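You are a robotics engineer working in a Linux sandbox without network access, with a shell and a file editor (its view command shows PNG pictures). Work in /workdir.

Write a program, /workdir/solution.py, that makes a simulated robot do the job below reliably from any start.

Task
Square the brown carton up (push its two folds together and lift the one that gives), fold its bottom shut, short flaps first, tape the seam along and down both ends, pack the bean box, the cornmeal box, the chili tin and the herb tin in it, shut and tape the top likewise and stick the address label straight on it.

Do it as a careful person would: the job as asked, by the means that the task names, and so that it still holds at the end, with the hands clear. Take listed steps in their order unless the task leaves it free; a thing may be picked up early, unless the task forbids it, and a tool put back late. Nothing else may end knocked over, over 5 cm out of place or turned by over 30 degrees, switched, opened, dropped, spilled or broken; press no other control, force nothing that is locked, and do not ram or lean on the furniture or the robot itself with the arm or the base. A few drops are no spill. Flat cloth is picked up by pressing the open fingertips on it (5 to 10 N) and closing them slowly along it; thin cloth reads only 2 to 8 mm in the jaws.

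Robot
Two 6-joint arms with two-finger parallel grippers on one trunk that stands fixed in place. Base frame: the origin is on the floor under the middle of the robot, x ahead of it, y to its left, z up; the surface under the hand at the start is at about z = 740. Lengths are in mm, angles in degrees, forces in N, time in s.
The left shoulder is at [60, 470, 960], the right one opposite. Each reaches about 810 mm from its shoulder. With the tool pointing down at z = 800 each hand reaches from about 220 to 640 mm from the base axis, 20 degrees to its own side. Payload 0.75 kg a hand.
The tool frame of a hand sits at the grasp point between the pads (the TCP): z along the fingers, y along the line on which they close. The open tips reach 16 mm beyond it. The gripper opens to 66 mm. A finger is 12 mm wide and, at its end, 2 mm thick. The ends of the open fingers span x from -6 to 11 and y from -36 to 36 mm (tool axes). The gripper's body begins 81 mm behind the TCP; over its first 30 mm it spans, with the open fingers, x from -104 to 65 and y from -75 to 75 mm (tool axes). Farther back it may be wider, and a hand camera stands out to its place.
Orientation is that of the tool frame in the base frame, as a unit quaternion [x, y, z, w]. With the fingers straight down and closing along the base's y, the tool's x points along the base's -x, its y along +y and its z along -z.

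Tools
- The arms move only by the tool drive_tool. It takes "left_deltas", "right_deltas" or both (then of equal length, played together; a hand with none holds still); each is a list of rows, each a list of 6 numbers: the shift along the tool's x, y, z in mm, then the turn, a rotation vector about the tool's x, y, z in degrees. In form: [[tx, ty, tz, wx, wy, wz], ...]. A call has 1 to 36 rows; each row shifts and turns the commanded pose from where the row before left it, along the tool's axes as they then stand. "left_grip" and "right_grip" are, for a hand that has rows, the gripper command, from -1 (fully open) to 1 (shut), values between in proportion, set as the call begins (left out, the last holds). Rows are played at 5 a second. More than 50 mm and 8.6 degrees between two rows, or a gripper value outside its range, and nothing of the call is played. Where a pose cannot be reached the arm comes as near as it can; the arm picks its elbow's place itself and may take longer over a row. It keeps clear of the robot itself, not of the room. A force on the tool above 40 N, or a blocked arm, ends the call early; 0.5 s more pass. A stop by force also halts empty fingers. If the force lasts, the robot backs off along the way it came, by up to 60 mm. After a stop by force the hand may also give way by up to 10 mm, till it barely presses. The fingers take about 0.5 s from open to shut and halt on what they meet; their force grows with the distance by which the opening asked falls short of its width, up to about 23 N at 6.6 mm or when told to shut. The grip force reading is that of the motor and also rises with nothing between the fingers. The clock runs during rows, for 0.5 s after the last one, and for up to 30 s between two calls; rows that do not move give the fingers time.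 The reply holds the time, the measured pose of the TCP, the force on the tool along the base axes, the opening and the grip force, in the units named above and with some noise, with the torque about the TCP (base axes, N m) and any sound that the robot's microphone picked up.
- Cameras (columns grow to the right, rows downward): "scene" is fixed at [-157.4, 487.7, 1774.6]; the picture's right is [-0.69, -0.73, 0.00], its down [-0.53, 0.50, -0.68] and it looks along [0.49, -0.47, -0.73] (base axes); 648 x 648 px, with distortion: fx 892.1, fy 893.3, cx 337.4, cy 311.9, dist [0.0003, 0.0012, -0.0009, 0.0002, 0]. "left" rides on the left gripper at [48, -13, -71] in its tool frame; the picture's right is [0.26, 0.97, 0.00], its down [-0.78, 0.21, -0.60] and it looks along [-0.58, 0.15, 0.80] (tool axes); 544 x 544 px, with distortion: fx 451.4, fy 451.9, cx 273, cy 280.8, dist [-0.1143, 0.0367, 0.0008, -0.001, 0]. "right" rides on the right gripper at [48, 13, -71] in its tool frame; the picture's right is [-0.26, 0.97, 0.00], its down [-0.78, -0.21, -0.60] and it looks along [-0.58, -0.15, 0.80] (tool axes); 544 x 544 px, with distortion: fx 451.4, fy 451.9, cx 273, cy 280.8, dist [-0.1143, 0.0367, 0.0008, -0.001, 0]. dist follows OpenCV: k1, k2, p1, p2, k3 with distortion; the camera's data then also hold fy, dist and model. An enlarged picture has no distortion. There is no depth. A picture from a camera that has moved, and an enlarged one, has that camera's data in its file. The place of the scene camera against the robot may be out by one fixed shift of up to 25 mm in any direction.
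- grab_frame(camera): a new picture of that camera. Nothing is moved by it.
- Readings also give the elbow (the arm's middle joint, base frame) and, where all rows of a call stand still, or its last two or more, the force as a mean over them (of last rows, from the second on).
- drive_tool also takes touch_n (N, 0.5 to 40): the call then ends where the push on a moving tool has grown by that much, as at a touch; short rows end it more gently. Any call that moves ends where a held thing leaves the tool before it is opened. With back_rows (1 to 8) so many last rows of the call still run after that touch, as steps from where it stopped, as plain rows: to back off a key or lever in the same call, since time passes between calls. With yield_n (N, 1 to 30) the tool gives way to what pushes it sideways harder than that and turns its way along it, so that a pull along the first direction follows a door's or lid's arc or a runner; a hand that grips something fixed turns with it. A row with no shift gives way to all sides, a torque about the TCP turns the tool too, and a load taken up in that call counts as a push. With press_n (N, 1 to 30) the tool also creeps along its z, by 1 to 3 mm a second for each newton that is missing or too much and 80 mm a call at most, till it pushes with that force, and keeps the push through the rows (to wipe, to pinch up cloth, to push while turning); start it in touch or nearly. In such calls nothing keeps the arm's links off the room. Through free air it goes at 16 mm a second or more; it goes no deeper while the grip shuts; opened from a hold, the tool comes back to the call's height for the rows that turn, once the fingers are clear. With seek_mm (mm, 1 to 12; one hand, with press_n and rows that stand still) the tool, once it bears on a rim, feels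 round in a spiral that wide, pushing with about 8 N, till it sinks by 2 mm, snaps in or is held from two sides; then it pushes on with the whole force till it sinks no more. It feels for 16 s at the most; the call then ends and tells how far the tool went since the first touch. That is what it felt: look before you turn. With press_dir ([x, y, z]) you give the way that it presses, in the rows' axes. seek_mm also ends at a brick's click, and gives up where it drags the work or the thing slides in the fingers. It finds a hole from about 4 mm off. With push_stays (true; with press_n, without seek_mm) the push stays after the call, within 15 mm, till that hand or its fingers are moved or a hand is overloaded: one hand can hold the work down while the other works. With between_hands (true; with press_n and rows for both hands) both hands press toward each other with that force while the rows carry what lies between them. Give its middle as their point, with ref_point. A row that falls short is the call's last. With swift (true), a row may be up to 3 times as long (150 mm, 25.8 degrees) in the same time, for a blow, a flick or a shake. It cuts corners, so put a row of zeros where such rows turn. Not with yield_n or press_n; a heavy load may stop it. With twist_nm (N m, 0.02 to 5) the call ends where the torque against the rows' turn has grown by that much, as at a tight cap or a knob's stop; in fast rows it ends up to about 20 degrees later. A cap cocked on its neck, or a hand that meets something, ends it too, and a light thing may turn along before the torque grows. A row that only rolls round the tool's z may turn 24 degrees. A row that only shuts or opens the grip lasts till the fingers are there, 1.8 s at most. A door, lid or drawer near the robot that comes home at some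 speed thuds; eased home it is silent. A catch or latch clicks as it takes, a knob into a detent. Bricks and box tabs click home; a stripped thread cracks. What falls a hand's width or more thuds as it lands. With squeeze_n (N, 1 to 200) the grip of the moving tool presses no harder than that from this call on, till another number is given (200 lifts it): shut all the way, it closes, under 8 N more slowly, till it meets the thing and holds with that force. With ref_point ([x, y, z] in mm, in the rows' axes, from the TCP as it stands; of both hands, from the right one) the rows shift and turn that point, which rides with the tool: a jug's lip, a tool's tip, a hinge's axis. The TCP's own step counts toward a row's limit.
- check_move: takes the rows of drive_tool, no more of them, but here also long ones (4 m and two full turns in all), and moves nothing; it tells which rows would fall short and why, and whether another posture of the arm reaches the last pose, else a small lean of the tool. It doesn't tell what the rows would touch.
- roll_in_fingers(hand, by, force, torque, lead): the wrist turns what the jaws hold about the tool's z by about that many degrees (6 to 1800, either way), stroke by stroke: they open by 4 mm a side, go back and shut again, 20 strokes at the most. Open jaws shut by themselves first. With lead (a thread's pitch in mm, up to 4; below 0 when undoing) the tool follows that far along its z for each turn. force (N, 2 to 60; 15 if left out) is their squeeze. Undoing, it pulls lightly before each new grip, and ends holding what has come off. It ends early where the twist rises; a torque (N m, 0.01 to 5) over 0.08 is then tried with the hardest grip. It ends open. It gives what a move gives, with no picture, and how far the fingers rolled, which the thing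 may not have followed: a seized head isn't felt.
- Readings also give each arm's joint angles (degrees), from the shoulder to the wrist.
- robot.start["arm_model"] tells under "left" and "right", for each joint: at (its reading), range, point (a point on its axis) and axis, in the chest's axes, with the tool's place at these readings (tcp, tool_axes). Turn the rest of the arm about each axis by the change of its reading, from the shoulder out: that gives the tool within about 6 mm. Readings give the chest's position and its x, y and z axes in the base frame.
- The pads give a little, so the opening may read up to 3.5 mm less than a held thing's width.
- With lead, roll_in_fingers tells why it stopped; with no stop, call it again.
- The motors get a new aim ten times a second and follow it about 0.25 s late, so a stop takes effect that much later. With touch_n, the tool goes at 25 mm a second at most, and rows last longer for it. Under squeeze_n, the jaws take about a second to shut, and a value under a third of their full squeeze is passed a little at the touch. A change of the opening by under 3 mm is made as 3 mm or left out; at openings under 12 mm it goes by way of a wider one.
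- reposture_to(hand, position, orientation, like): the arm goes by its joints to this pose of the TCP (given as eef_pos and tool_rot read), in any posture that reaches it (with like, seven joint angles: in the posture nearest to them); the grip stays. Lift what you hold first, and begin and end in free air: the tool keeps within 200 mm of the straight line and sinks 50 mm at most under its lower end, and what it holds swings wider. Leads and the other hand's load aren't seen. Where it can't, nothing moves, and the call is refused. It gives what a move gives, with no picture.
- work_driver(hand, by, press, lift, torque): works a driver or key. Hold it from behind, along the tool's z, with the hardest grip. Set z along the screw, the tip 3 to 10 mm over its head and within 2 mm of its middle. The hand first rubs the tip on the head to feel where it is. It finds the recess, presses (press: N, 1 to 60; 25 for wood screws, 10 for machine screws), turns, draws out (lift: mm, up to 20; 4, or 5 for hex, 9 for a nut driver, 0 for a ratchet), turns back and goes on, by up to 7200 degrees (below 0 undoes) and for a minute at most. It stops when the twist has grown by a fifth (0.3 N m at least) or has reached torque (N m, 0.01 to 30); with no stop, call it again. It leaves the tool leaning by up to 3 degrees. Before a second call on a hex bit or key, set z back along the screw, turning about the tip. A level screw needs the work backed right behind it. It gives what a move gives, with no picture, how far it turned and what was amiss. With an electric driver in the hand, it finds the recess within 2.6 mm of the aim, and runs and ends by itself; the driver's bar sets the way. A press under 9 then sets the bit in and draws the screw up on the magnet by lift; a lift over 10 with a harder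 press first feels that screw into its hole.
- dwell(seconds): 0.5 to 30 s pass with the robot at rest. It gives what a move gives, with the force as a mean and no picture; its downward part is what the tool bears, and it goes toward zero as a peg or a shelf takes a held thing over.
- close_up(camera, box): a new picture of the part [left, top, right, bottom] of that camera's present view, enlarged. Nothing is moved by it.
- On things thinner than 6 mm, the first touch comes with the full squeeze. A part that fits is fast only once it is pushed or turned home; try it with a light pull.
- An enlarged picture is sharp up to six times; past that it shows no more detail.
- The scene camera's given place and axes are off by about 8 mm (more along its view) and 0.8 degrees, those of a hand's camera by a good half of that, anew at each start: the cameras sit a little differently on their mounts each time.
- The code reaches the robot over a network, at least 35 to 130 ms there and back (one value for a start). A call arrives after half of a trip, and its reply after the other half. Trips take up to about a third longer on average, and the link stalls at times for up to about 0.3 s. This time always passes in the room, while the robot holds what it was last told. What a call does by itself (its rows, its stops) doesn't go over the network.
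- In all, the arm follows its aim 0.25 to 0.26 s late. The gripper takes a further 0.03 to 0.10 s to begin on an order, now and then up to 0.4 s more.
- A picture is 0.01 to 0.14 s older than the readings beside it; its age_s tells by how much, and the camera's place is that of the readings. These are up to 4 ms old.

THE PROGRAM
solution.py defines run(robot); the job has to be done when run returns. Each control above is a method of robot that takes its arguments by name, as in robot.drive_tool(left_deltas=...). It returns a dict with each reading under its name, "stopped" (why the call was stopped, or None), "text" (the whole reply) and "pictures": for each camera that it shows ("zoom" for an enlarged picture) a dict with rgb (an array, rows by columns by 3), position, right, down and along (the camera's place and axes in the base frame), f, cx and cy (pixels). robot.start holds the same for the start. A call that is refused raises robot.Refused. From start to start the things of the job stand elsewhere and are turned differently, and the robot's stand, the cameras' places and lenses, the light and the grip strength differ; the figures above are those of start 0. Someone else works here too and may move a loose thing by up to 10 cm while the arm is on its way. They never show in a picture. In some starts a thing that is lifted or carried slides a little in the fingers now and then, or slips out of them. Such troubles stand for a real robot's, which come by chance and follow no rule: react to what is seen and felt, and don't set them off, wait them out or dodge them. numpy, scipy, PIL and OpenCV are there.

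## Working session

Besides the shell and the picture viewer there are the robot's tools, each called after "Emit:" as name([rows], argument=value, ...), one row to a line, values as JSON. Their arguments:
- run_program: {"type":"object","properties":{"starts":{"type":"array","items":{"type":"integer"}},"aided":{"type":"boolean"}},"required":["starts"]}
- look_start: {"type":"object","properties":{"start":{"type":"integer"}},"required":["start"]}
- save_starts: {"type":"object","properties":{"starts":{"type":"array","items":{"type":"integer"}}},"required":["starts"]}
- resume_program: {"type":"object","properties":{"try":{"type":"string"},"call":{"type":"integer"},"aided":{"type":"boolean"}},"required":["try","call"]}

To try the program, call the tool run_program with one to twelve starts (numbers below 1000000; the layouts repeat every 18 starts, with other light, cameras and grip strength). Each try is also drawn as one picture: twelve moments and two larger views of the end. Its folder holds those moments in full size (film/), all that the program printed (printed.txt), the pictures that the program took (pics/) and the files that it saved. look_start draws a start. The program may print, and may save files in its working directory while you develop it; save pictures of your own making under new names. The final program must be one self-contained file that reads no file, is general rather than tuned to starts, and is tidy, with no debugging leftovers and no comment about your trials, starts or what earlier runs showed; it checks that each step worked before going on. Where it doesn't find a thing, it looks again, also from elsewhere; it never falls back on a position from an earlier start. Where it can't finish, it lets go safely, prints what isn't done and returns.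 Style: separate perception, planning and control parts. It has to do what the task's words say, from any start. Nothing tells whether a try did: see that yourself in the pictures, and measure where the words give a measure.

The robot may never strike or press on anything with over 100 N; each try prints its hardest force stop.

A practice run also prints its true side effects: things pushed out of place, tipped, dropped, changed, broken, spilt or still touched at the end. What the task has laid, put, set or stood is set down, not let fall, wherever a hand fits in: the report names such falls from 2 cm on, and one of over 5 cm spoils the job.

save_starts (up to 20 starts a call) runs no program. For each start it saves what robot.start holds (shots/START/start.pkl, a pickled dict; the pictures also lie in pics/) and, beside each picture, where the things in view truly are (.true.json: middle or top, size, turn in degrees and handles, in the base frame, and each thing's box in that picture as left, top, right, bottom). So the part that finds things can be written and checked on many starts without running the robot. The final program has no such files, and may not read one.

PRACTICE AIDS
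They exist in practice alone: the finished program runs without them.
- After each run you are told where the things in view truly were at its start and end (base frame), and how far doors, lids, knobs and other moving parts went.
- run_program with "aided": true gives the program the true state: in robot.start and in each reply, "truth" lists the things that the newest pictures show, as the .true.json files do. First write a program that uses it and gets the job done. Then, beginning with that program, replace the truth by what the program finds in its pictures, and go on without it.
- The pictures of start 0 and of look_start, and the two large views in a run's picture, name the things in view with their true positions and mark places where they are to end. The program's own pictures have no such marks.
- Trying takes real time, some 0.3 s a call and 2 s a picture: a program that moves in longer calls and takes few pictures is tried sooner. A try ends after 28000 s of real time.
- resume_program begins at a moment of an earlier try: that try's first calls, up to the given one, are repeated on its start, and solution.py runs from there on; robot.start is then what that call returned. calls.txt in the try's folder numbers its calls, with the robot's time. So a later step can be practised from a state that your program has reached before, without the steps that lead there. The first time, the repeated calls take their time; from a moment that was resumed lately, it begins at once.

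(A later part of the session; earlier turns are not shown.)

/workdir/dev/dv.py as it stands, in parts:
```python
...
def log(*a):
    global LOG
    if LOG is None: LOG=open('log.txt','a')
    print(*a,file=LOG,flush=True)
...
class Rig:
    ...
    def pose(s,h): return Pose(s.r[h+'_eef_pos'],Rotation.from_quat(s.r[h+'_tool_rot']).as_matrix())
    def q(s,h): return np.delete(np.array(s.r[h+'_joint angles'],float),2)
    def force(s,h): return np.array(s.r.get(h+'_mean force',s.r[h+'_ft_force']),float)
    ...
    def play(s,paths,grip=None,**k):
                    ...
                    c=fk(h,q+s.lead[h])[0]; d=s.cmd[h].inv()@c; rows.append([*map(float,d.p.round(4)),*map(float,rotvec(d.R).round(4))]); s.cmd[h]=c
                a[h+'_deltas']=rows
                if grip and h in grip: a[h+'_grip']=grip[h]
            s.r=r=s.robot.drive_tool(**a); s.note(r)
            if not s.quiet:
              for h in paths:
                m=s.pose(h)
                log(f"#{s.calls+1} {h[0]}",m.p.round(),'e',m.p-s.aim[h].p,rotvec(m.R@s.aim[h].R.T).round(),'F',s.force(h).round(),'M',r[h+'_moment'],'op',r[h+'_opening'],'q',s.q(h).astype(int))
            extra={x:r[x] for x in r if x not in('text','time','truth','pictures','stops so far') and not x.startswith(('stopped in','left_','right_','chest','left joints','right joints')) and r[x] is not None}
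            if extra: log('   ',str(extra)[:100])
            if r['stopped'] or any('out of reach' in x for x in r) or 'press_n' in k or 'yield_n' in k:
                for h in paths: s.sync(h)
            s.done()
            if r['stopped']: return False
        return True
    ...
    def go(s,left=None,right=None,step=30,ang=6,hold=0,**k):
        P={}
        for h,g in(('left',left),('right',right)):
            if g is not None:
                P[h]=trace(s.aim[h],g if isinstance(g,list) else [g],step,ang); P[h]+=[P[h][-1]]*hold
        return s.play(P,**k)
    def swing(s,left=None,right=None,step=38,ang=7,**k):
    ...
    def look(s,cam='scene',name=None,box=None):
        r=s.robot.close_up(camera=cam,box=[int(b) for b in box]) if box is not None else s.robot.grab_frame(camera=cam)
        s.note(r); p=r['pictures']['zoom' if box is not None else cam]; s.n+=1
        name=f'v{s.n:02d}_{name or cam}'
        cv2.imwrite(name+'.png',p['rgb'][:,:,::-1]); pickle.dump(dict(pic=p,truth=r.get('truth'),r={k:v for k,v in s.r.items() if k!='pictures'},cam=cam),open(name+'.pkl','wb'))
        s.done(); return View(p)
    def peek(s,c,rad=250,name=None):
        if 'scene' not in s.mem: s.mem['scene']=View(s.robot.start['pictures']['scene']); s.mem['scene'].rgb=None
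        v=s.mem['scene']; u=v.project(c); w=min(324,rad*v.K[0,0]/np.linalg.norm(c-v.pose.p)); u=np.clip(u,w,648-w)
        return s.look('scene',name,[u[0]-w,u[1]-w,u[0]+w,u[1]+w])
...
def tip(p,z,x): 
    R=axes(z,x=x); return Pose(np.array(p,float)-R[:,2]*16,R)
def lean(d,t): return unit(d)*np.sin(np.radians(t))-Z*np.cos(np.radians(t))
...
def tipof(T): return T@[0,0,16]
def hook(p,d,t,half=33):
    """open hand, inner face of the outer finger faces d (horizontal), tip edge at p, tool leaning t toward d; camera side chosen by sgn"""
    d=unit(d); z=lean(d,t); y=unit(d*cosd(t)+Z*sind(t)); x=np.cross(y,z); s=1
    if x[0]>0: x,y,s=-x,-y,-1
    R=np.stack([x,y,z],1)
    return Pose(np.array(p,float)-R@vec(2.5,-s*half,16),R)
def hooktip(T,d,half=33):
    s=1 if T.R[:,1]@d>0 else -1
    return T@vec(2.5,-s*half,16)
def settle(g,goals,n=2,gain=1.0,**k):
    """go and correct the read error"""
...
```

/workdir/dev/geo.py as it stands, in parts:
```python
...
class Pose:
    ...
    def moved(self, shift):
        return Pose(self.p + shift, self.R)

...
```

View /workdir/pics/a.jpg

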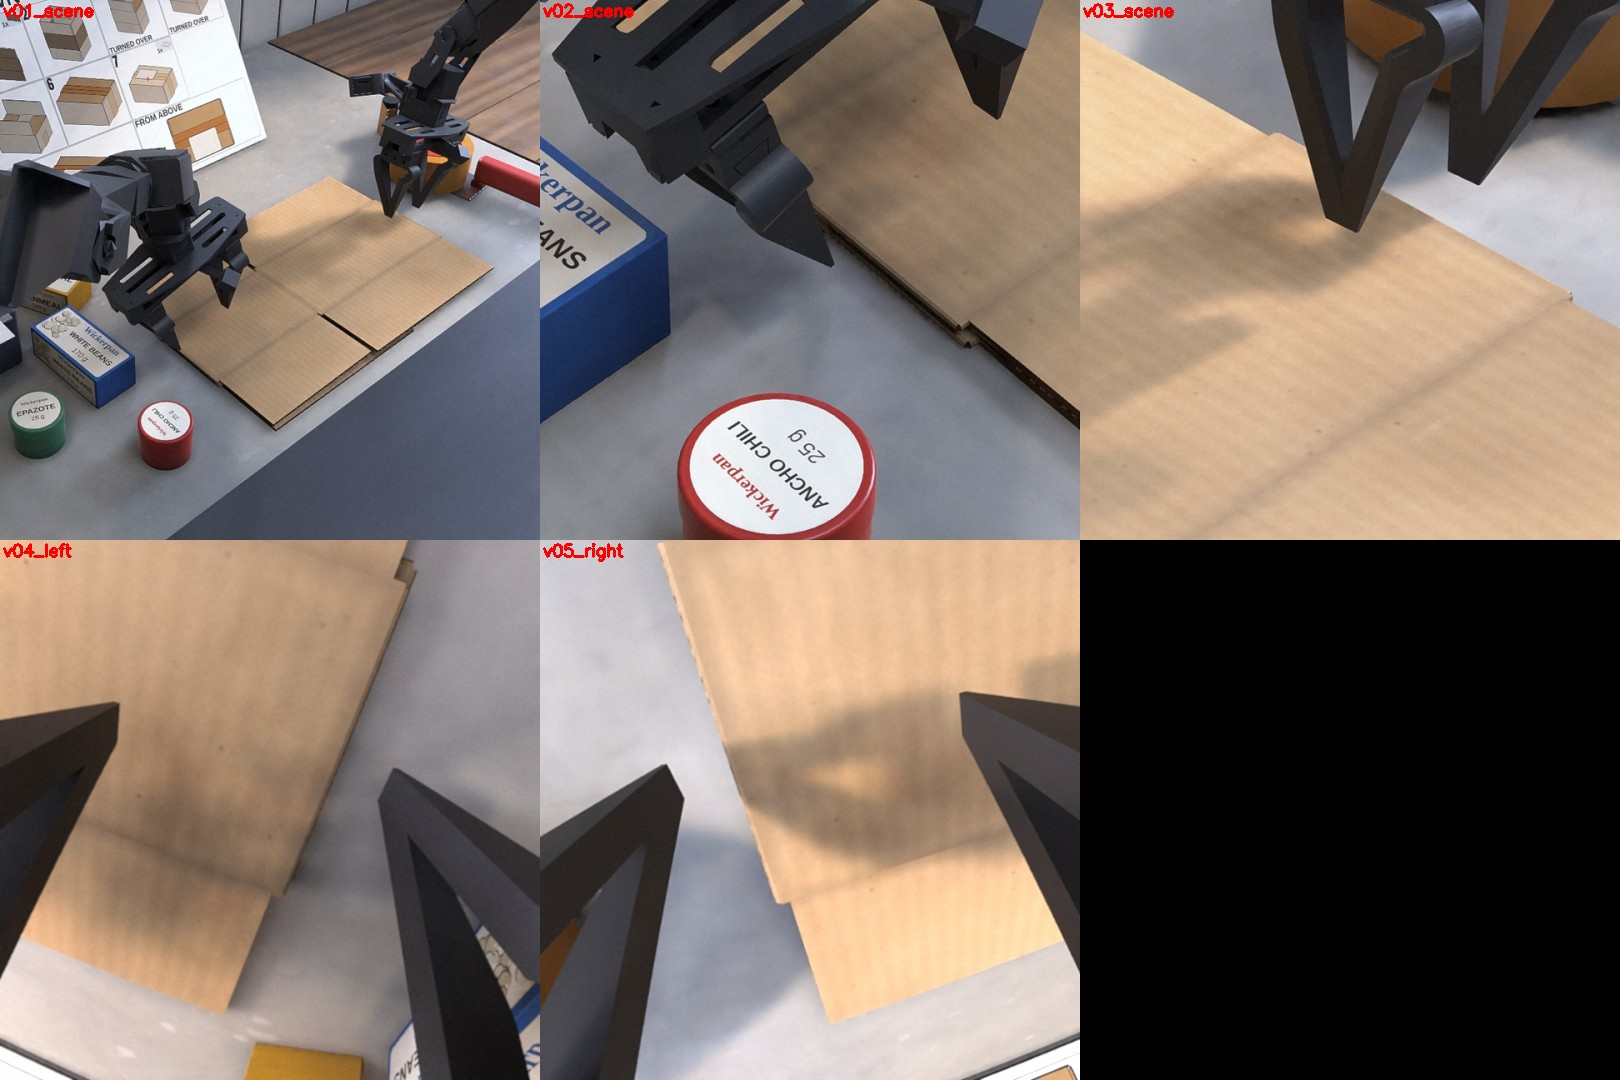

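```bash
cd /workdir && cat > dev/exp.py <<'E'
from dv import *
def run(robot):
    g=Rig(robot,('016_start11',6)); c=vec(372,-150,800); zl,zr=g.mem['z']
    L=lambda y,z,t=15:hook((372,y,z),-Y,t)
    R=lambda y,z,t=15:hook((372,y,z),Y,t)
    def ang():
        g.peek(c,260); t=g.truth; log('   ANG',t['brown carton left wall']['now'],t['brown carton']['centre'],t['brown carton']['tilt'], hooktip(g.pose('left'),-Y),hooktip(g.pose('right'),Y))
    g.look('left',box=[330,20,470,160])
    off=settle(g,dict(left=L(12,zl+2),right=R(-376,zr+10.5)))
    log(off)
    g.peek(vec(372,0,750),50); g.peek(vec(372,-367,750),50)
    a,b=off['left'],off['right']
    g.go(left=L(0,zl+2).moved(a),right=R(-364,zr+10.5).moved(b),step=3); ang()
    g.go(left=L(-12,zl+2).moved(a),right=R(-352,zr+10.5).moved(b),step=3); ang()
    g.peek(vec(372,0,750),50); g.peek(vec(372,-367,750),50)
    for h in (10,20,35):
        g.go(right=R(-352+h*h/250,zr+10.5+h).moved(b),step=3,hold=3); ang()
E
```

```text
(no output)
```

Emit:
resume_program(try="016_start11", call=6, aided=true)

```text
start 11: the program ran to its end; ended at 25 s after 18 calls; force stops 0; side effects: parcel is still touched; parcel back is still touched; parcel left is still touched; picture: runs/017_start11/film.png
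truly, at the start (base frame, mm): brown carton middle [372.0, -107.0, 742.0], turned -90.0 degrees; bean box middle [430.0, 91.0, 760.0], turned -176.0 degrees; brown carton inside top [327.0, -107.0, 818.0], turned -90.0 degrees; cornmeal box middle [554.0, 62.0, 760.0], turned -156.0 degrees; chili tin middle [297.0, 93.0, 760.0], turned 0.0 degrees; herb tin middle [383.0, 175.0, 760.0], turned -113.0 degrees; address label middle [502.0, 193.0, 815.0], turned -90.0 degrees; label feeder middle [528.0, 193.0, 777.0], turned -90.0 degrees; brown carton left bottom flap middle [287.0, -72.0, 748.0], turned to 0.0 degrees (shut 90.0, open 0.0); brown carton left wall middle [372.0, -72.0, 748.0], turned to 2.0 degrees (shut 90.0, open 0.0); brown carton front bottom flap middle [283.0, -107.0, 742.0], turned to 0.0 degrees (shut 90.0, open 0.0); brown carton back wall middle [372.0, -257.0, 751.0], turned to 178.0 degrees (shut 90.0, open 0.0); brown carton back bottom flap middle [283.0, -257.0, 751.0], turned to 0.0 degrees (shut 90.0, open 0.0); brown carton left top flap middle [457.0, -72.0, 748.0], turned to 0.0 degrees (shut 90.0, open 0.0); brown carton front top flap middle [461.0, -107.0, 742.0], turned to 0.0 degrees (shut 90.0, open 0.0); wooden tray middle [347.0, 440.0, 752.0], turned -90.0 degrees
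truly, at the end (base frame, mm): brown carton middle [376.0, -108.0, 751.0], turned -90.0 degrees; bean box middle [430.0, 91.0, 760.0], turned -176.0 degrees; brown carton inside top [332.0, -101.0, 828.0], turned -90.0 degrees; cornmeal box middle [554.0, 62.0, 760.0], turned -156.0 degrees; chili tin middle [297.0, 93.0, 760.0], turned 0.0 degrees; herb tin middle [383.0, 175.0, 760.0], turned -113.0 degrees; address label middle [502.0, 193.0, 815.0], turned -90.0 degrees; brown carton left wall middle [377.0, -72.0, 755.0], turned to 2.1 degrees (shut 90.0, open 0.0); brown carton back wall middle [375.0, -256.0, 774.0], turned to 177.9 degrees (shut 90.0, open 0.0); brown carton left top flap middle [462.0, -73.0, 755.0], turned to 0.0 degrees (shut 90.0, open 0.0); brown carton left bottom flap middle [292.0, -71.0, 755.0], turned to 0.0 degrees (shut 90.0, open 0.0); brown carton right bottom flap middle [290.0, -291.0, 770.0], turned to -0.0 degrees (shut 90.0, open 0.0); brown carton front top flap middle [465.0, -108.0, 751.0], turned to 0.0 degrees (shut 90.0, open 0.0); brown carton back top flap middle [464.0, -257.0, 774.0], turned to 0.0 degrees (shut 90.0, open 0.0); brown carton front bottom flap middle [288.0, -107.0, 751.0], turned to 0.0 degrees (shut 90.0, open 0.0); brown carton back bottom flap middle [286.0, -255.0, 774.0], turned to 0.0 degrees (shut 90.0, open 0.0)
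truly, parts that move: brown carton left bottom flap turns from 90 (shut) to 0 (open) degrees: 0 at the start, 0 to 0 on the way, 0 at the end; brown carton left wall turns from 90 (shut) to 0 (open) degrees: 2 at the start, 2 to 2.1 on the way, 2.1 at the end; brown carton front bottom flap turns from 90 (shut) to 0 (open) degrees: 0 at the start, 0 to 0 on the way, 0 at the end; brown carton back wall turns from 90 (shut) to 0 (open) degrees: 178 at the start, 177.9 to 178 on the way, 177.9 at the end; brown carton back bottom flap turns from 90 (shut) to 0 (open) degrees: 0 at the start, 0 to 0 on the way, 0 at the end; brown carton left top flap turns from 90 (shut) to 0 (open) degrees: 0 at the start, 0 to 0 on the way, 0 at the end; brown carton front top flap turns from 90 (shut) to 0 (open) degrees: 0 at the start, 0 to 0 on the way, 0 at the end; brown carton back top flap turns from 90 (shut) to 0 (open) degrees: 0 at the start, 0 to 0 on the way, 0 at the end
```

```bash
cd /workdir && ./last 4 400
```

```text
/workdir/runs/017_start11
#8 l [375. -17. 766.] e [ 0.2 -1.2  1.9] [-0.  0.  0.] F [-3.  4.  1.] M [0.05, 0.02, 0.0] op 66.1 q [54 51 66 11 50 47]
#8 r [ 373. -349.  777.] e [-1.8 -0.5  0.3] [-0.  0.  0.] F [-3. -0.  0.] M [-0.02, 0.04, 0.09] op 66.1 q [ 12  20 127  27  33 -10]
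#9 l [374. -16. 763.] e [ 0.1 -1.1  0.6] [-0.  0.  0.] F [ 0. -2.  1.] M [0.04, 0.04, 0.04] op 66.1 q [54 51 66 11 49 47]
#9 r [ 374. -348.  775.] e [-2.4 -0.5 -0.8] [-0.  0.  0.] F [-3. -2.  1.] M [0.0, -0.02, 0.1] op 66.1 q [ 12  20 126  27  33 -10]
#10 l [374. -15. 762.] e [-0.3 -0.6 -1. ] [0. 0. 0.] F [0. 1. 1.] M [-0.06, -0.03, 0.04] op 66.1 q [54 51 66 11 49 47]
#10 r [ 374. -348.  776.] e [-2.7 -0.2 -0.9] [-0.  1.  0.] F [-2. -1. -1.] M [0.0, -0.01, 0.02] op 66.1 q [ 12  20 126  26  33 -10]
{'left': array([-0.1,  1.1, -0.6]), 'right': array([2.4, 0.5, 0.8])}
#13 l [378. -24. 764.] e [3.2 2.5 1.1] [0. 0. 0.] F [-3.  6.  3.] M [0.16, 0.09, -0.03] op 66.1 q [54 53 62 10 52 48]
#13 r [ 375. -340.  776.] e [-1.6 -4.1 -1.3] [-0.  0. -0.] F [-3. -4.  1.] M [-0.05, 0.02, -0.01] op 66.1 q [ 14  20 125  26  33  -8]
   ANG 2.0 [372.0, -106.0, 742.0] 0 [375.    3.8 740.6] [ 372.5 -367.8  752.2]
#15 l [381. -26. 764.] e [ 7.  12.5  0.5] [1. 0. 1.] F [-7. 18.  9.] M [0.36, 0.02, -0.05] op 66.1 q [54 55 59  9 54 50]
#15 r [ 379. -340.  775.] e [  1.7 -16.7  -2. ] [-1.  1. -2.] F [ -6. -12.   8.] M [-0.45, 0.09, -0.13] op 66.1 q [ 14  21 125  26  33  -6]
   ANG 2.0 [375.0, -107.0, 742.0] 0 [378.5   2.2 740.5] [ 375.1 -368.5  751.8]
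#19 r [ 379. -340.  783.] e [  1.7 -17.1  -4.6] [-1.  1. -1.] F [  1. -10.  -3.] M [-0.2, -0.02, -0.04] op 66.1 q [ 14  19 125  24  34  -5]
   ANG 2.1 [376.0, -108.0, 744.0] 1 [379.    2.1 740.6] [ 375.1 -368.5  759.2]
#21 r [ 378. -340.  793.] e [  0.6 -17.7  -4.6] [-1.  1. -1.] F [ -0. -10.  -3.] M [-0.19, -0.04, -0.02] op 66.1 q [ 14  18 125  23  36  -3]
   ANG 2.1 [376.0, -108.0, 747.0] 3 [379.3   2.  740.6] [ 374.  -367.9  769.2]
#23 r [ 378. -338.  807.] e [  1.4 -19.3  -4.9] [-1.  1. -1.] F [ -0. -11.  -2.] M [-0.21, -0.01, -0.04] op 66.1 q [ 14  16 124  22  39   0]
   ANG 2.1 [376.0, -108.0, 751.0] 5 [380.    1.7 740.5] [ 374.7 -366.3  784. ]
```

View /workdir/pics/a.jpg

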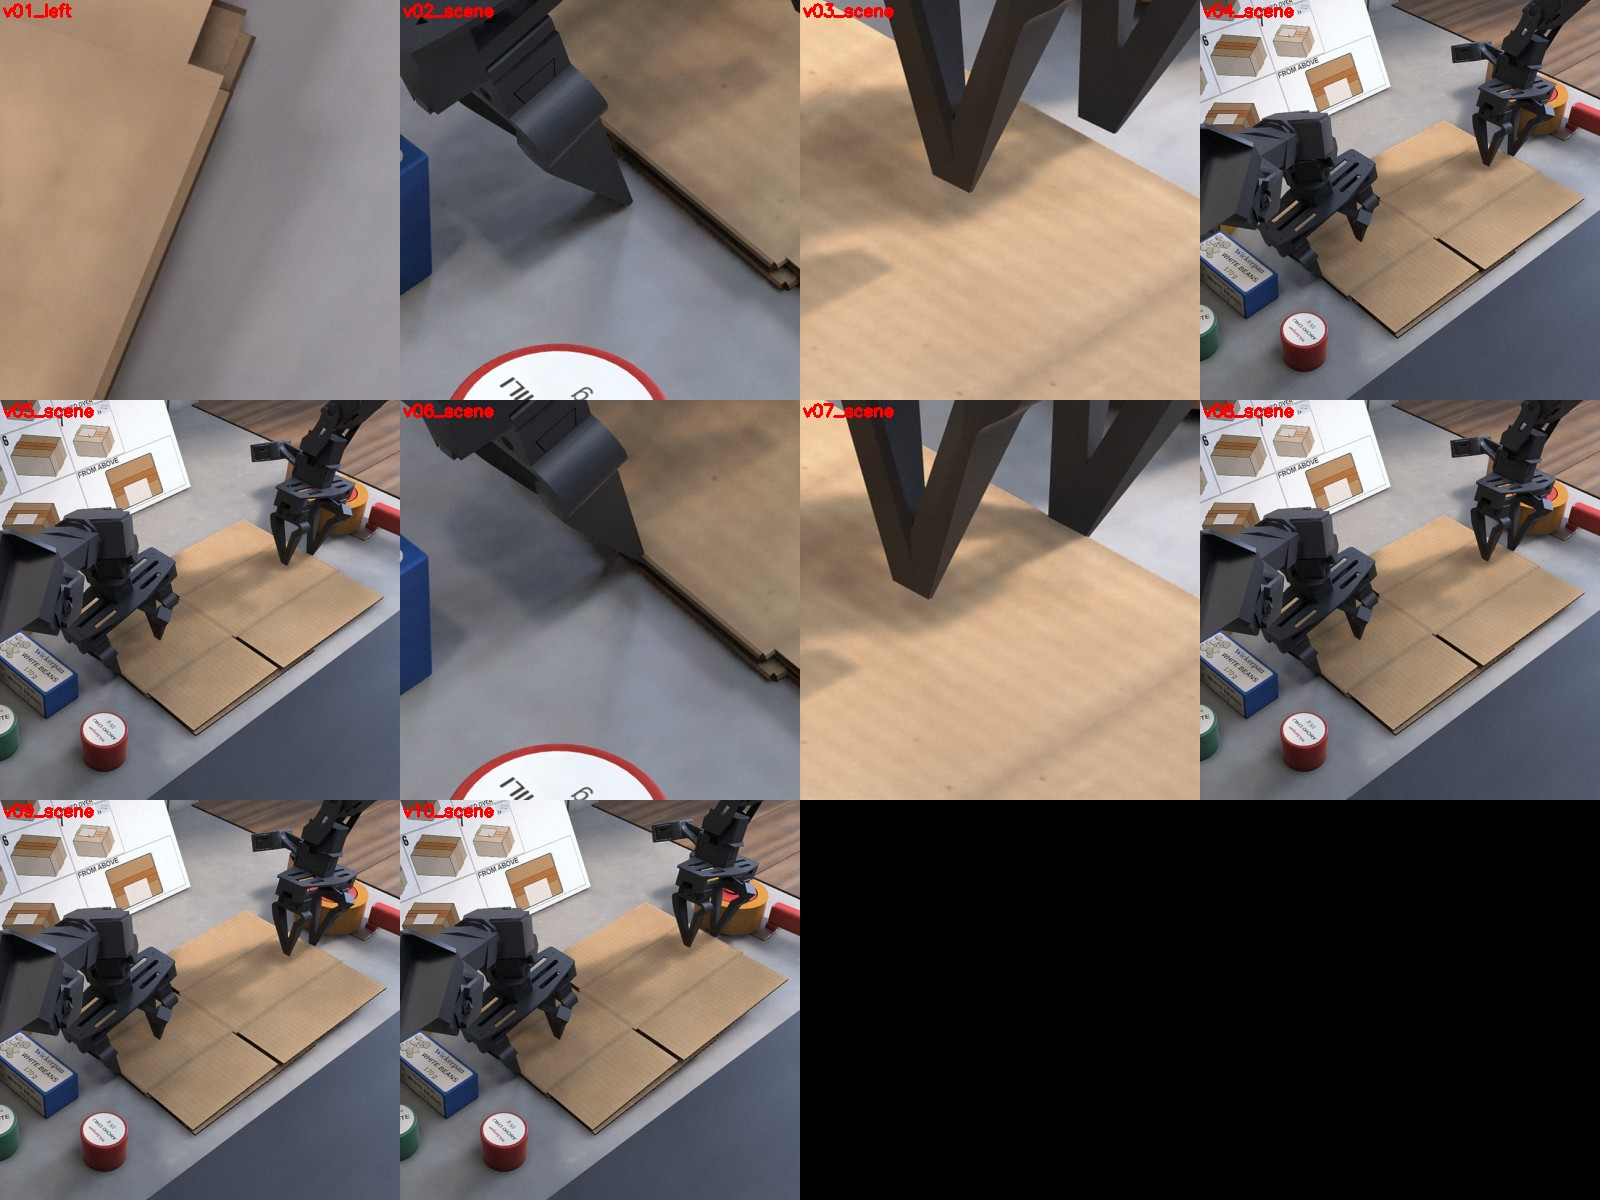

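```bash
cd /workdir && cat > dev/exp.py <<'E'
from dv import *
def run(robot):
    g=Rig(robot,('016_start11',6)); c=vec(372,-150,800); zl,zr=g.mem['z']
    R=lambda y,z,t=15:hook((372,y,z),Y,t)
    def ang():
        g.peek(c,260); t=g.truth; log('   ANG',t['brown carton left wall']['now'],t['brown carton']['centre'],t['brown carton']['tilt'], hooktip(g.pose('right'),Y))
    P=lambda x,z:tip((x,-65,z),lean(X,14)-Y*0.1,Y)
    g.go(left=g.aim['left'].moved(Z*80),grip={'left':1})
    g.swing(left=P(238,830))
    g.go(left=P(238,760))
    g.go(left=P(238,725),step=2,touch_n=3); z0=tipof(g.pose('left'))[2]; log(z0)
    off=settle(g,dict(left=P(238,z0+7)))['left']
    g.peek(vec(245,-65,745),50)
    g.go(left=P(253,z0+7).moved(off),step=2,hold=1)
    g.peek(vec(245,-65,745),50)
    g.go(left=P(253,z0-6).moved(off),step=2,hold=1)
    g.peek(vec(245,-65,745),50)
    g.go(right=R(-380,zr+1),step=4); g.go(right=R(-362,zr+1),step=3); ang()
    for h in (15,30,50):
        g.go(right=R(-361+h*h/300,zr+1+h),step=3,hold=3); ang()
    g.go(right=R(-400,zr+40),step=3,hold=10); ang()
E
```

```text
(no output)
```

Emit:
resume_program(try="016_start11", call=6, aided=true)

```text
start 11: the program ran to its end; ended at 44 s after 23 calls; force stops 0; side effects: none; picture: runs/018_start11/film.png
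truly, at the start (base frame, mm): brown carton middle [372.0, -107.0, 742.0], turned -90.0 degrees; bean box middle [430.0, 91.0, 760.0], turned -176.0 degrees; brown carton inside top [327.0, -107.0, 818.0], turned -90.0 degrees; cornmeal box middle [554.0, 62.0, 760.0], turned -156.0 degrees; chili tin middle [297.0, 93.0, 760.0], turned 0.0 degrees; herb tin middle [383.0, 175.0, 760.0], turned -113.0 degrees; address label middle [502.0, 193.0, 815.0], turned -90.0 degrees; label feeder middle [528.0, 193.0, 777.0], turned -90.0 degrees; brown carton left bottom flap middle [287.0, -72.0, 748.0], turned to 0.0 degrees (shut 90.0, open 0.0); brown carton left wall middle [372.0, -72.0, 748.0], turned to 2.0 degrees (shut 90.0, open 0.0); brown carton front bottom flap middle [283.0, -107.0, 742.0], turned to 0.0 degrees (shut 90.0, open 0.0); brown carton back wall middle [372.0, -257.0, 751.0], turned to 178.0 degrees (shut 90.0, open 0.0); brown carton back bottom flap middle [283.0, -257.0, 751.0], turned to 0.0 degrees (shut 90.0, open 0.0); brown carton left top flap middle [457.0, -72.0, 748.0], turned to 0.0 degrees (shut 90.0, open 0.0); brown carton front top flap middle [461.0, -107.0, 742.0], turned to 0.0 degrees (shut 90.0, open 0.0); wooden tray middle [347.0, 440.0, 752.0], turned -90.0 degrees
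truly, at the end (base frame, mm): brown carton middle [372.0, -101.0, 742.0], turned -90.0 degrees; bean box middle [430.0, 91.0, 760.0], turned -176.0 degrees; cornmeal box middle [554.0, 62.0, 760.0], turned -156.0 degrees; chili tin middle [297.0, 93.0, 760.0], turned 0.0 degrees; address label middle [502.0, 193.0, 815.0], turned -90.0 degrees; brown carton left bottom flap middle [287.0, -66.0, 748.0], turned to 0.0 degrees (shut 90.0, open 0.0); brown carton front bottom flap middle [283.0, -101.0, 742.0], turned to 0.0 degrees (shut 90.0, open 0.0); brown carton right wall middle [372.0, -286.0, 744.0], turned to 2.0 degrees (shut 90.0, open 0.0); brown carton left wall middle [372.0, -65.0, 748.0], turned to 2.0 degrees (shut 90.0, open 0.0); red tape gun middle [391.0, -495.0, 769.0], turned 5.0 degrees; brown carton back wall middle [372.0, -250.0, 751.0], turned to 178.0 degrees (shut 90.0, open 0.0); brown carton right bottom flap middle [287.0, -286.0, 744.0], turned to -0.0 degrees (shut 90.0, open 0.0); brown carton right top flap middle [457.0, -286.0, 744.0], turned to -0.0 degrees (shut 90.0, open 0.0); brown carton back bottom flap middle [283.0, -251.0, 751.0], turned to 0.0 degrees (shut 90.0, open 0.0); brown carton back top flap middle [461.0, -250.0, 751.0], turned to 0.0 degrees (shut 90.0, open 0.0); brown carton left top flap middle [457.0, -65.0, 748.0], turned to 0.0 degrees (shut 90.0, open 0.0)
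truly, parts that move: brown carton left bottom flap turns from 90 (shut) to 0 (open) degrees: 0 at the start, 0 to 0 on the way, 0 at the end; brown carton left wall turns from 90 (shut) to 0 (open) degrees: 2 at the start, 2 to 2 on the way, 2 at the end; brown carton front bottom flap turns from 90 (shut) to 0 (open) degrees: 0 at the start, 0 to 0 on the way, 0 at the end; brown carton back wall turns from 90 (shut) to 0 (open) degrees: 178 at the start, 178 to 178 on the way, 178 at the end; brown carton back bottom flap turns from 90 (shut) to 0 (open) degrees: 0 at the start, 0 to 0 on the way, 0 at the end; brown carton left top flap turns from 90 (shut) to 0 (open) degrees: 0 at the start, 0 to 0 on the way, 0 at the end; brown carton front top flap turns from 90 (shut) to 0 (open) degrees: 0 at the start, 0 to 0 on the way, 0 at the end; brown carton back top flap turns from 90 (shut) to 0 (open) degrees: 0 at the start, 0 to 0 on the way, 0 at the end
```

```bash
cd /workdir && ./last 4 400
```

```text
/workdir/runs/018_start11
#7 l [374. -11. 850.] e [-0.2  0.9 -7.4] [ 1.  0. -0.] F [ 0.  0. -3.] M [-0.03, -0.03, -0.02] op 0.0 q [53 43 64 10 60 49]
#8 l [234. -60. 839.] e [-0.4  3.8 -6.1] [ 1. -0. -0.] F [ 2. -7. -1.] M [0.05, 0.04, 0.04] op 0.0 q [ 76  43  67 -14  62  -8]
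#9 l [236. -63. 782.] e [1.4 0.2 6.2] [ 0. -0. -0.] F [-0. -0.  1.] M [0.06, 0.05, -0.03] op 0.0 q [ 76  48  69 -15  54  -6]
    {'left hand out of reach, approached as far as the arm can': "row 3 (row 3: the arm would meet the r
#10 l [236. -63. 781.] e [ 1.4  0.2 40.9] [ 0. -1. -0.] F [ 0. -1.  1.] M [0.07, 0.04, -0.03] op 0.0 q [ 76  48  69 -15  54  -6]
    {'left hand out of reach, approached as far as the arm can': "row 1 (row 1: the arm would meet the r
765.8881765801914
#11 l [233. -60. 780.] e [-0.9  2.9 -8.3] [1. 0. 0.] F [ 0. -4. -2.] M [-0.04, -0.04, 0.0] op 0.0 q [ 76  48  69 -15  54  -6]
#12 l [233. -62. 785.] e [ -2.2   4.5 -11.4] [1. 0. 0.] F [-0.  0. -3.] M [-0.07, -0.02, 0.06] op 0.0 q [ 76  48  68 -14  56  -7]
#13 l [234. -64. 788.] e [ -2.7   4.3 -11.4] [1. 0. 0.] F [-2.  2. -1.] M [-0.07, -0.03, 0.01] op 0.0 q [ 76  48  67 -14  56  -7]
#15 l [247. -66. 794.] e [-3.9  2.2 -6. ] [0. 0. 0.] F [-1.  5.  1.] M [-0.06, -0.01, 0.0] op 0.0 q [ 74  48  66 -13  57  -9]
#17 l [250. -68. 783.] e [-1.8  0.2 -3.4] [-0.  0.  0.] F [ 0. -1.  1.] M [0.04, 0.04, -0.02] op 0.0 q [ 74  49  66 -14  55  -8]
#19 r [ 375. -354.  767.] e [ 0.4 -1.3 -0.2] [-0.  0. -0.] F [-1. -1.  2.] M [0.01, 0.03, -0.01] op 66.1 q [ 11  21 126  28  31 -12]
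#20 r [ 374. -337.  766.] e [-0.8 -2.4 -0.7] [-0.  0. -0.] F [-3. -0.  2.] M [0.03, 0.05, 0.03] op 66.1 q [ 14  22 126  28  31 -10]
   ANG 2.0 [372.0, -103.0, 742.0] 0 [ 371.  -364.5  742.4]
#22 r [ 372. -334.  779.] e [-2.8 -1.9 -2.6] [-0.  1.  0.] F [-1. -1. -3.] M [0.01, -0.06, 0.0] op 66.1 q [ 15  20 126  26  33  -7]
   ANG 2.0 [372.0, -101.0, 742.0] 0 [ 369.  -362.3  755.6]
#24 r [ 372. -332.  794.] e [-2.9 -1.6 -2.8] [-1.  1.  0.] F [-1. -1. -3.] M [0.01, -0.04, 0.01] op 66.1 q [ 15  17 125  24  36  -4]
   ANG 2.0 [372.0, -101.0, 742.0] 0 [ 368.9 -359.9  770.5]
#26 r [ 372. -327.  815.] e [-2.3 -1.9 -2.1] [-1.  1.  0.] F [-0. -1. -3.] M [-0.01, -0.06, 0.01] op 66.1 q [ 16  14 124  22  39  -1]
   ANG 2.0 [372.0, -101.0, 742.0] 0 [ 369.5 -354.8  791.2]
#28 r [ 372. -373.  805.] e [-2.9 -0.4 -1.4] [0. 1. 0.] F [1. 0. 2.] M [-0.02, 0.03, -0.02] op 66.1 q [  8  14 127  24  38 -11]
   ANG 2.0 [372.0, -101.0, 742.0] 0 [ 369.  -400.4  780.6]
```

View /workdir/pics/a.jpg

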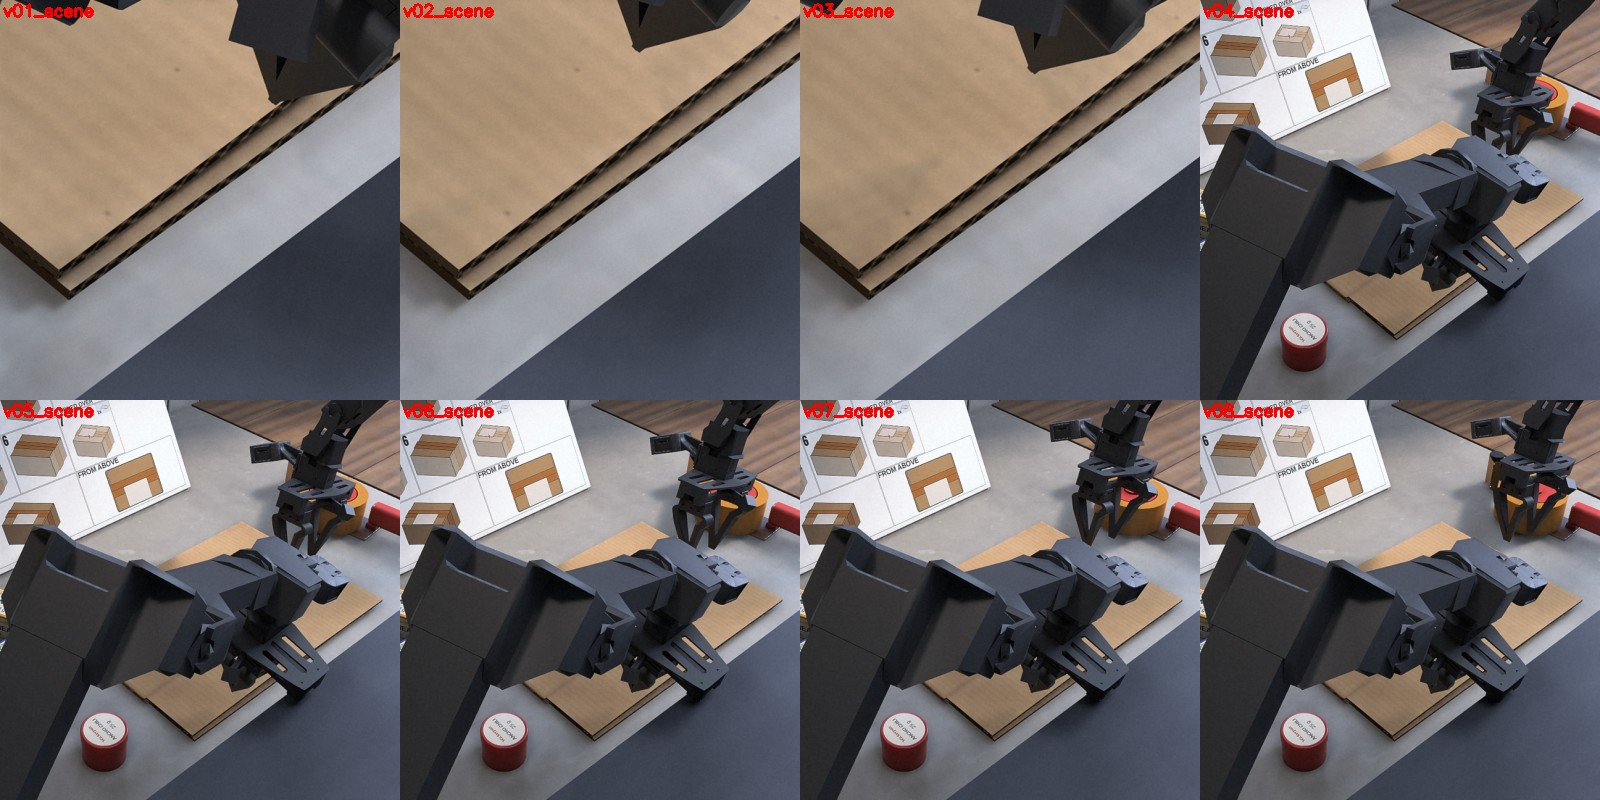

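```bash
cd /workdir && sed -i 's/P=lambda x,z:tip((x,-65,z),lean(X,14)-Y\*0.1,Y)/P=lambda x,z:tip((x-6,-65,z),lean(X,6)-Y*0.1,X)/; s/g.swing(left=P(238,830))/g.swing(left=P(238,860))/' dev/exp.py && sed -i 's/tip((x-6,-65,z)/tip((x-11,-65,z)/' dev/exp.py && grep -n "P=" dev/exp.py
```

```text
7:    P=lambda x,z:tip((x-11,-65,z),lean(X,6)-Y*0.1,X)
```

Emit:
resume_program(try="016_start11", call=6, aided=true)

```text
start 11: the program ran to its end; ended at 49 s after 23 calls; force stops 0; side effects: parcel left bottom is still touched; picture: runs/019_start11/film.png
truly, at the start (base frame, mm): brown carton middle [372.0, -107.0, 742.0], turned -90.0 degrees; bean box middle [430.0, 91.0, 760.0], turned -176.0 degrees; brown carton inside top [327.0, -107.0, 818.0], turned -90.0 degrees; cornmeal box middle [554.0, 62.0, 760.0], turned -156.0 degrees; chili tin middle [297.0, 93.0, 760.0], turned 0.0 degrees; herb tin middle [383.0, 175.0, 760.0], turned -113.0 degrees; address label middle [502.0, 193.0, 815.0], turned -90.0 degrees; label feeder middle [528.0, 193.0, 777.0], turned -90.0 degrees; brown carton left bottom flap middle [287.0, -72.0, 748.0], turned to 0.0 degrees (shut 90.0, open 0.0); brown carton left wall middle [372.0, -72.0, 748.0], turned to 2.0 degrees (shut 90.0, open 0.0); brown carton front bottom flap middle [283.0, -107.0, 742.0], turned to 0.0 degrees (shut 90.0, open 0.0); brown carton back wall middle [372.0, -257.0, 751.0], turned to 178.0 degrees (shut 90.0, open 0.0); brown carton back bottom flap middle [283.0, -257.0, 751.0], turned to 0.0 degrees (shut 90.0, open 0.0); brown carton left top flap middle [457.0, -72.0, 748.0], turned to 0.0 degrees (shut 90.0, open 0.0); brown carton front top flap middle [461.0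, -107.0, 742.0], turned to 0.0 degrees (shut 90.0, open 0.0); wooden tray middle [347.0, 440.0, 752.0], turned -90.0 degrees
truly, at the end (base frame, mm): brown carton middle [376.0, -105.0, 742.0], turned -88.0 degrees; bean box middle [430.0, 91.0, 760.0], turned -176.0 degrees; cornmeal box middle [554.0, 62.0, 760.0], turned -156.0 degrees; chili tin middle [297.0, 93.0, 760.0], turned 0.0 degrees; address label middle [502.0, 193.0, 815.0], turned -90.0 degrees; brown carton left bottom flap middle [290.0, -73.0, 748.0], turned to 0.5 degrees (shut 90.0, open 0.0); brown carton front bottom flap middle [287.0, -108.0, 742.0], turned to -0.1 degrees (shut 90.0, open 0.0); brown carton right wall middle [381.0, -291.0, 744.0], turned to 2.0 degrees (shut 90.0, open 0.0); brown carton right bottom flap middle [296.0, -293.0, 744.0], turned to -0.0 degrees (shut 90.0, open 0.0); brown carton back wall middle [380.0, -255.0, 751.0], turned to 178.0 degrees (shut 90.0, open 0.0); red tape gun middle [391.0, -495.0, 769.0], turned 5.0 degrees; brown carton left wall middle [375.0, -70.0, 748.0], turned to 2.0 degrees (shut 90.0, open 0.0); brown carton right top flap middle [466.0, -288.0, 744.0], turned to -0.0 degrees (shut 90.0, open 0.0); brown carton back bottom flap middle [291.0, -258.0, 751.0], turned to 0.0 degrees (shut 90.0, open 0.0); brown carton back top flap middle [469.0, -253.0, 751.0], turned to 0.4 degrees (shut 90.0, open 0.0); brown carton left top flap middle [460.0, -68.0, 748.0], turned to 0.3 degrees (shut 90.0, open 0.0)
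truly, parts that move: brown carton left bottom flap turns from 90 (shut) to 0 (open) degrees: 0 at the start, 0 to 0.5 on the way, 0.5 at the end; brown carton left wall turns from 90 (shut) to 0 (open) degrees: 2 at the start, 2 to 2 on the way, 2 at the end; brown carton front bottom flap turns from 90 (shut) to 0 (open) degrees: 0 at the start, -0.1 to 0 on the way, -0.1 at the end; brown carton back wall turns from 90 (shut) to 0 (open) degrees: 178 at the start, 178 to 178 on the way, 178 at the end; brown carton back bottom flap turns from 90 (shut) to 0 (open) degrees: 0 at the start, 0 to 0 on the way, 0 at the end; brown carton left top flap turns from 90 (shut) to 0 (open) degrees: 0 at the start, 0 to 0.3 on the way, 0.3 at the end; brown carton front top flap turns from 90 (shut) to 0 (open) degrees: 0 at the start, 0 to 0.1 on the way, 0.1 at the end; brown carton back top flap turns from 90 (shut) to 0 (open) degrees: 0 at the start, 0 to 0.4 on the way, 0.4 at the end
```

```bash
cd /workdir && ./last 4 400
```

```text
/workdir/runs/019_start11
#7 l [374. -11. 850.] e [-0.1  1.  -7.4] [ 1.  1. -1.] F [ 0. -0. -2.] M [-0.06, -0.03, -0.03] op 0.0 q [53 43 64 10 60 49]
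#8 l [226. -61. 870.] e [ 1.   2.8 -5.4] [ 1. -0.  0.] F [ 1. -1. -2.] M [-0.05, 0.01, 0.09] op 0.0 q [  74   41   63   -5   69 -103]
#9 l [228. -63. 775.] e [ 2.5  0.8 -1. ] [ 0. -1. -0.] F [0. 0. 1.] M [0.1, 0.03, -0.03] op 0.0 q [  74   49   67   -6   55 -102]
#10 l [227. -60. 754.] e [ 1.6  3.4 13.4] [ 1. -1.  0.] F [ 0. -3. -1.] M [0.09, 0.01, 0.0] op 0.0 q [  74   51   68   -6   53 -102]
    {'stopped': "stopped in row 12 (left hand): the force on the tool changed by as much as was asked; t
738.3688875724013
#11 l [225. -60. 755.] e [-0.5  2.9 -5.8] [ 1. -0. -0.] F [-0. -0. -2.] M [-0.02, -0.07, 0.03] op 0.0 q [  74   51   68   -5   54 -102]
#12 l [226. -64. 762.] e [-0.4  2.5 -5.4] [ 1.  0. -0.] F [ 0. -0. -3.] M [-0.07, -0.05, 0.01] op 0.0 q [  74   51   66   -5   55 -102]
#13 l [226. -65. 762.] e [-0.1  1.  -4.4] [ 0.  0. -0.] F [ 1. -4. -2.] M [0.03, -0.05, 0.06] op 0.0 q [  74   51   66   -5   55 -102]
#15 l [240. -67. 769.] e [-1.  -0.8  2.1] [ 0.  0. -0.] F [-2.  6.  2.] M [-0.04, -0.02, 0.03] op 0.0 q [  72   51   64   -4   56 -104]
#17 l [241. -69. 761.] e [-0.  -3.1  7.5] [-1. -0. -0.] F [-2.  6.  5.] M [0.05, 0.03, -0.01] op 0.0 q [  72   52   64   -4   55 -104]
#19 r [ 375. -354.  766.] e [ 0.9 -1.7 -1.3] [ 0.  0. -0.] F [-1. -3. 10.] M [-0.33, 0.16, -0.05] op 66.1 q [ 11  22 127  29  31 -13]
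#20 r [ 376. -354.  765.] e [  2.  -19.4  -1.6] [-1.  1. -2.] F [ -7. -13.  14.] M [-0.72, 0.1, -0.04] op 66.1 q [ 11  22 126  28  31 -10]
   ANG 2.0 [372.0, -108.0, 742.0] 0 [ 372.7 -381.5  741.7]
#22 r [ 372. -340.  776.] e [-2.7 -7.9 -6.3] [-1.  1. -1.] F [ 1. -4. -4.] M [-0.03, -0.08, 0.0] op 66.1 q [ 14  20 126  26  33  -7]
   ANG 2.0 [372.0, -108.0, 751.0] 4 [ 368.6 -368.3  752. ]
#24 r [ 371. -340.  790.] e [-3.3 -9.3 -7.4] [-1.  1. -1.] F [ 1. -5. -4.] M [-0.04, -0.1, 0.05] op 66.1 q [ 14  18 126  24  36  -5]
   ANG 2.0 [371.0, -107.0, 765.0] 11 [ 367.8 -367.5  765.9]
#26 r [ 373. -336.  810.] e [ -1.8 -11.6  -6.9] [-1.  1. -1.] F [ 1. -5. -4.] M [-0.04, -0.08, 0.08] op 66.1 q [ 14  15 125  22  39  -1]
   ANG 2.0 [366.0, -105.0, 787.0] 21 [ 369.4 -364.5  786.5]
#28 r [ 368. -374.  801.] e [-6.  -1.6 -4.9] [ 0.  1. -0.] F [1. 0. 1.] M [0.0, 0.02, -0.01] op 66.1 q [  8  15 128  24  38 -11]
   ANG 2.0 [376.0, -105.0, 742.0] 0 [ 365.5 -401.6  777.1]
```

View /workdir/pics/a.jpg

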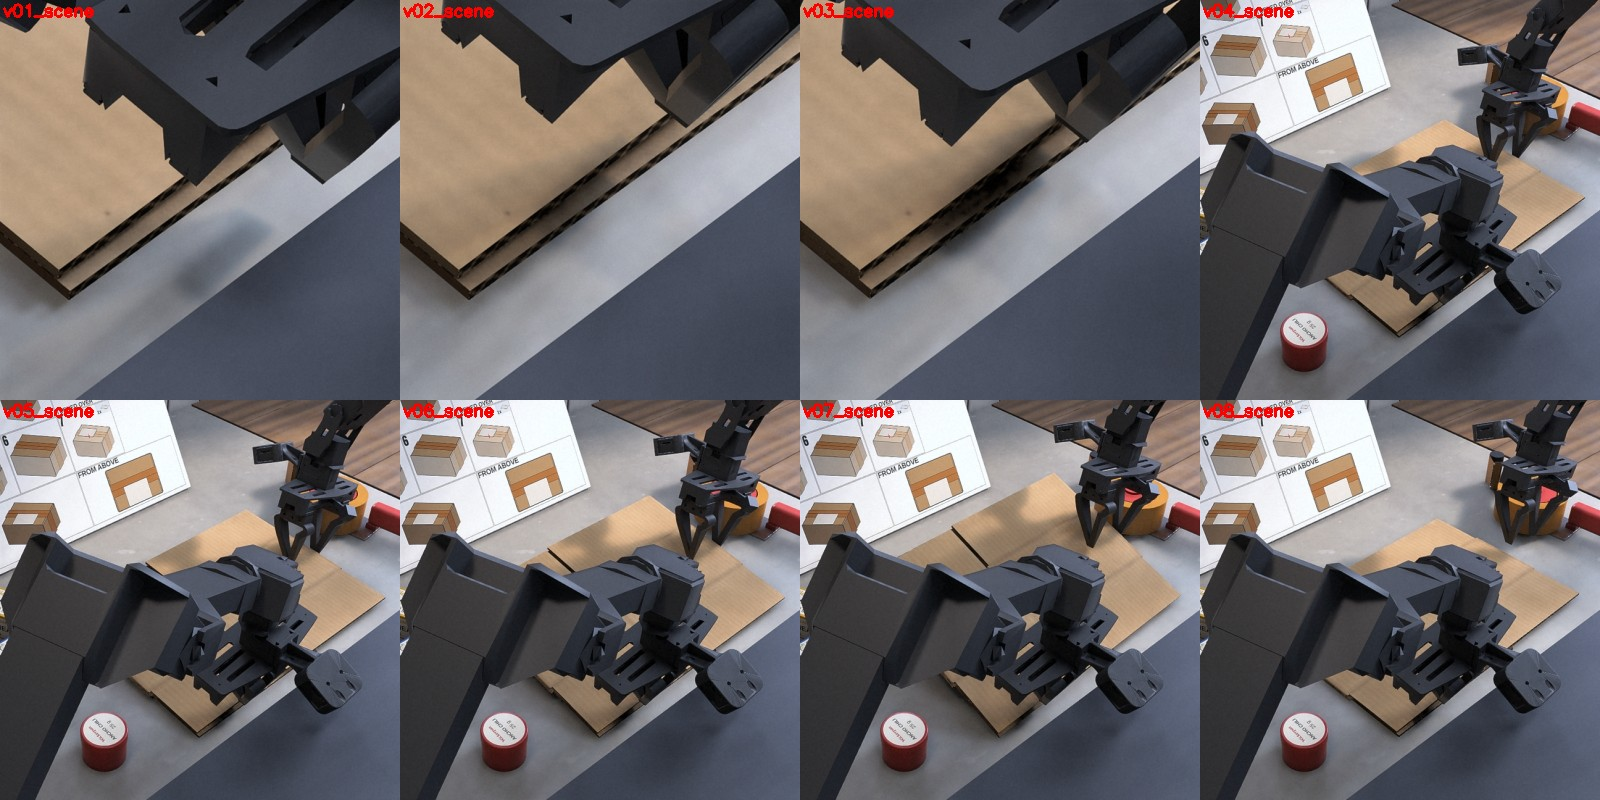

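```bash
cd /workdir && python - <<'E'
s=open('dev/dv.py').read()
s=s.replace("            extra={x:r[x]","            with open('loads.pkl','ab') as f:\n                for h in paths:\n                    if not r['stopped']: pickle.dump((h,s.qa[h]+s.lead[h],s.q(h),s.force(h),r[h+'_moment'],s.cmd[h],s.pose(h)),f)\n            extra={x:r[x]")
open('dev/dv.py','w').write(s)
E
cat > dev/exp.py <<'E'
from dv import *
def run(robot):
    g=Rig(robot,('016_start11',6)); c=vec(372,-150,800); zl,zr=g.mem['z']
    L=lambda y,z,t=15:hook((372,y,z),-Y,t)
    R=lambda y,z,t=15:hook((372,y,z),Y,t)
    def ang():
        g.peek(c,260); t=g.truth; log('   ANG',t['brown carton left wall']['now'],t['brown carton']['centre'],t['brown carton']['tilt'], hooktip(g.pose('left'),-Y)-[0,0,zl],hooktip(g.pose('right'),Y)-[0,0,zr])
    off=settle(g,dict(left=L(12,zl+2),right=R(-376,zr+10)))
    a,b=off['left'],off['right']
    g.go(left=L(0,zl+2).moved(a),right=R(-364,zr+10).moved(b),step=3,hold=3)
    g.go(left=L(-10,zl+2).moved(a),right=R(-354,zr+10).moved(b),step=3,hold=3)
    g.go(right=R(-352,zr+30).moved(b),step=3,hold=3); ang()
    for p in (18,24,29,33):
        g.go(left=L(-p,zl+2).moved(a-X*p*.3),right=R(-366+p*1.4,zr+30).moved(b),step=3,hold=8); ang()
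    g.peek(vec(372,0,750),50); g.peek(vec(372,-367,770),50)
E
```

```text
(no output)
```

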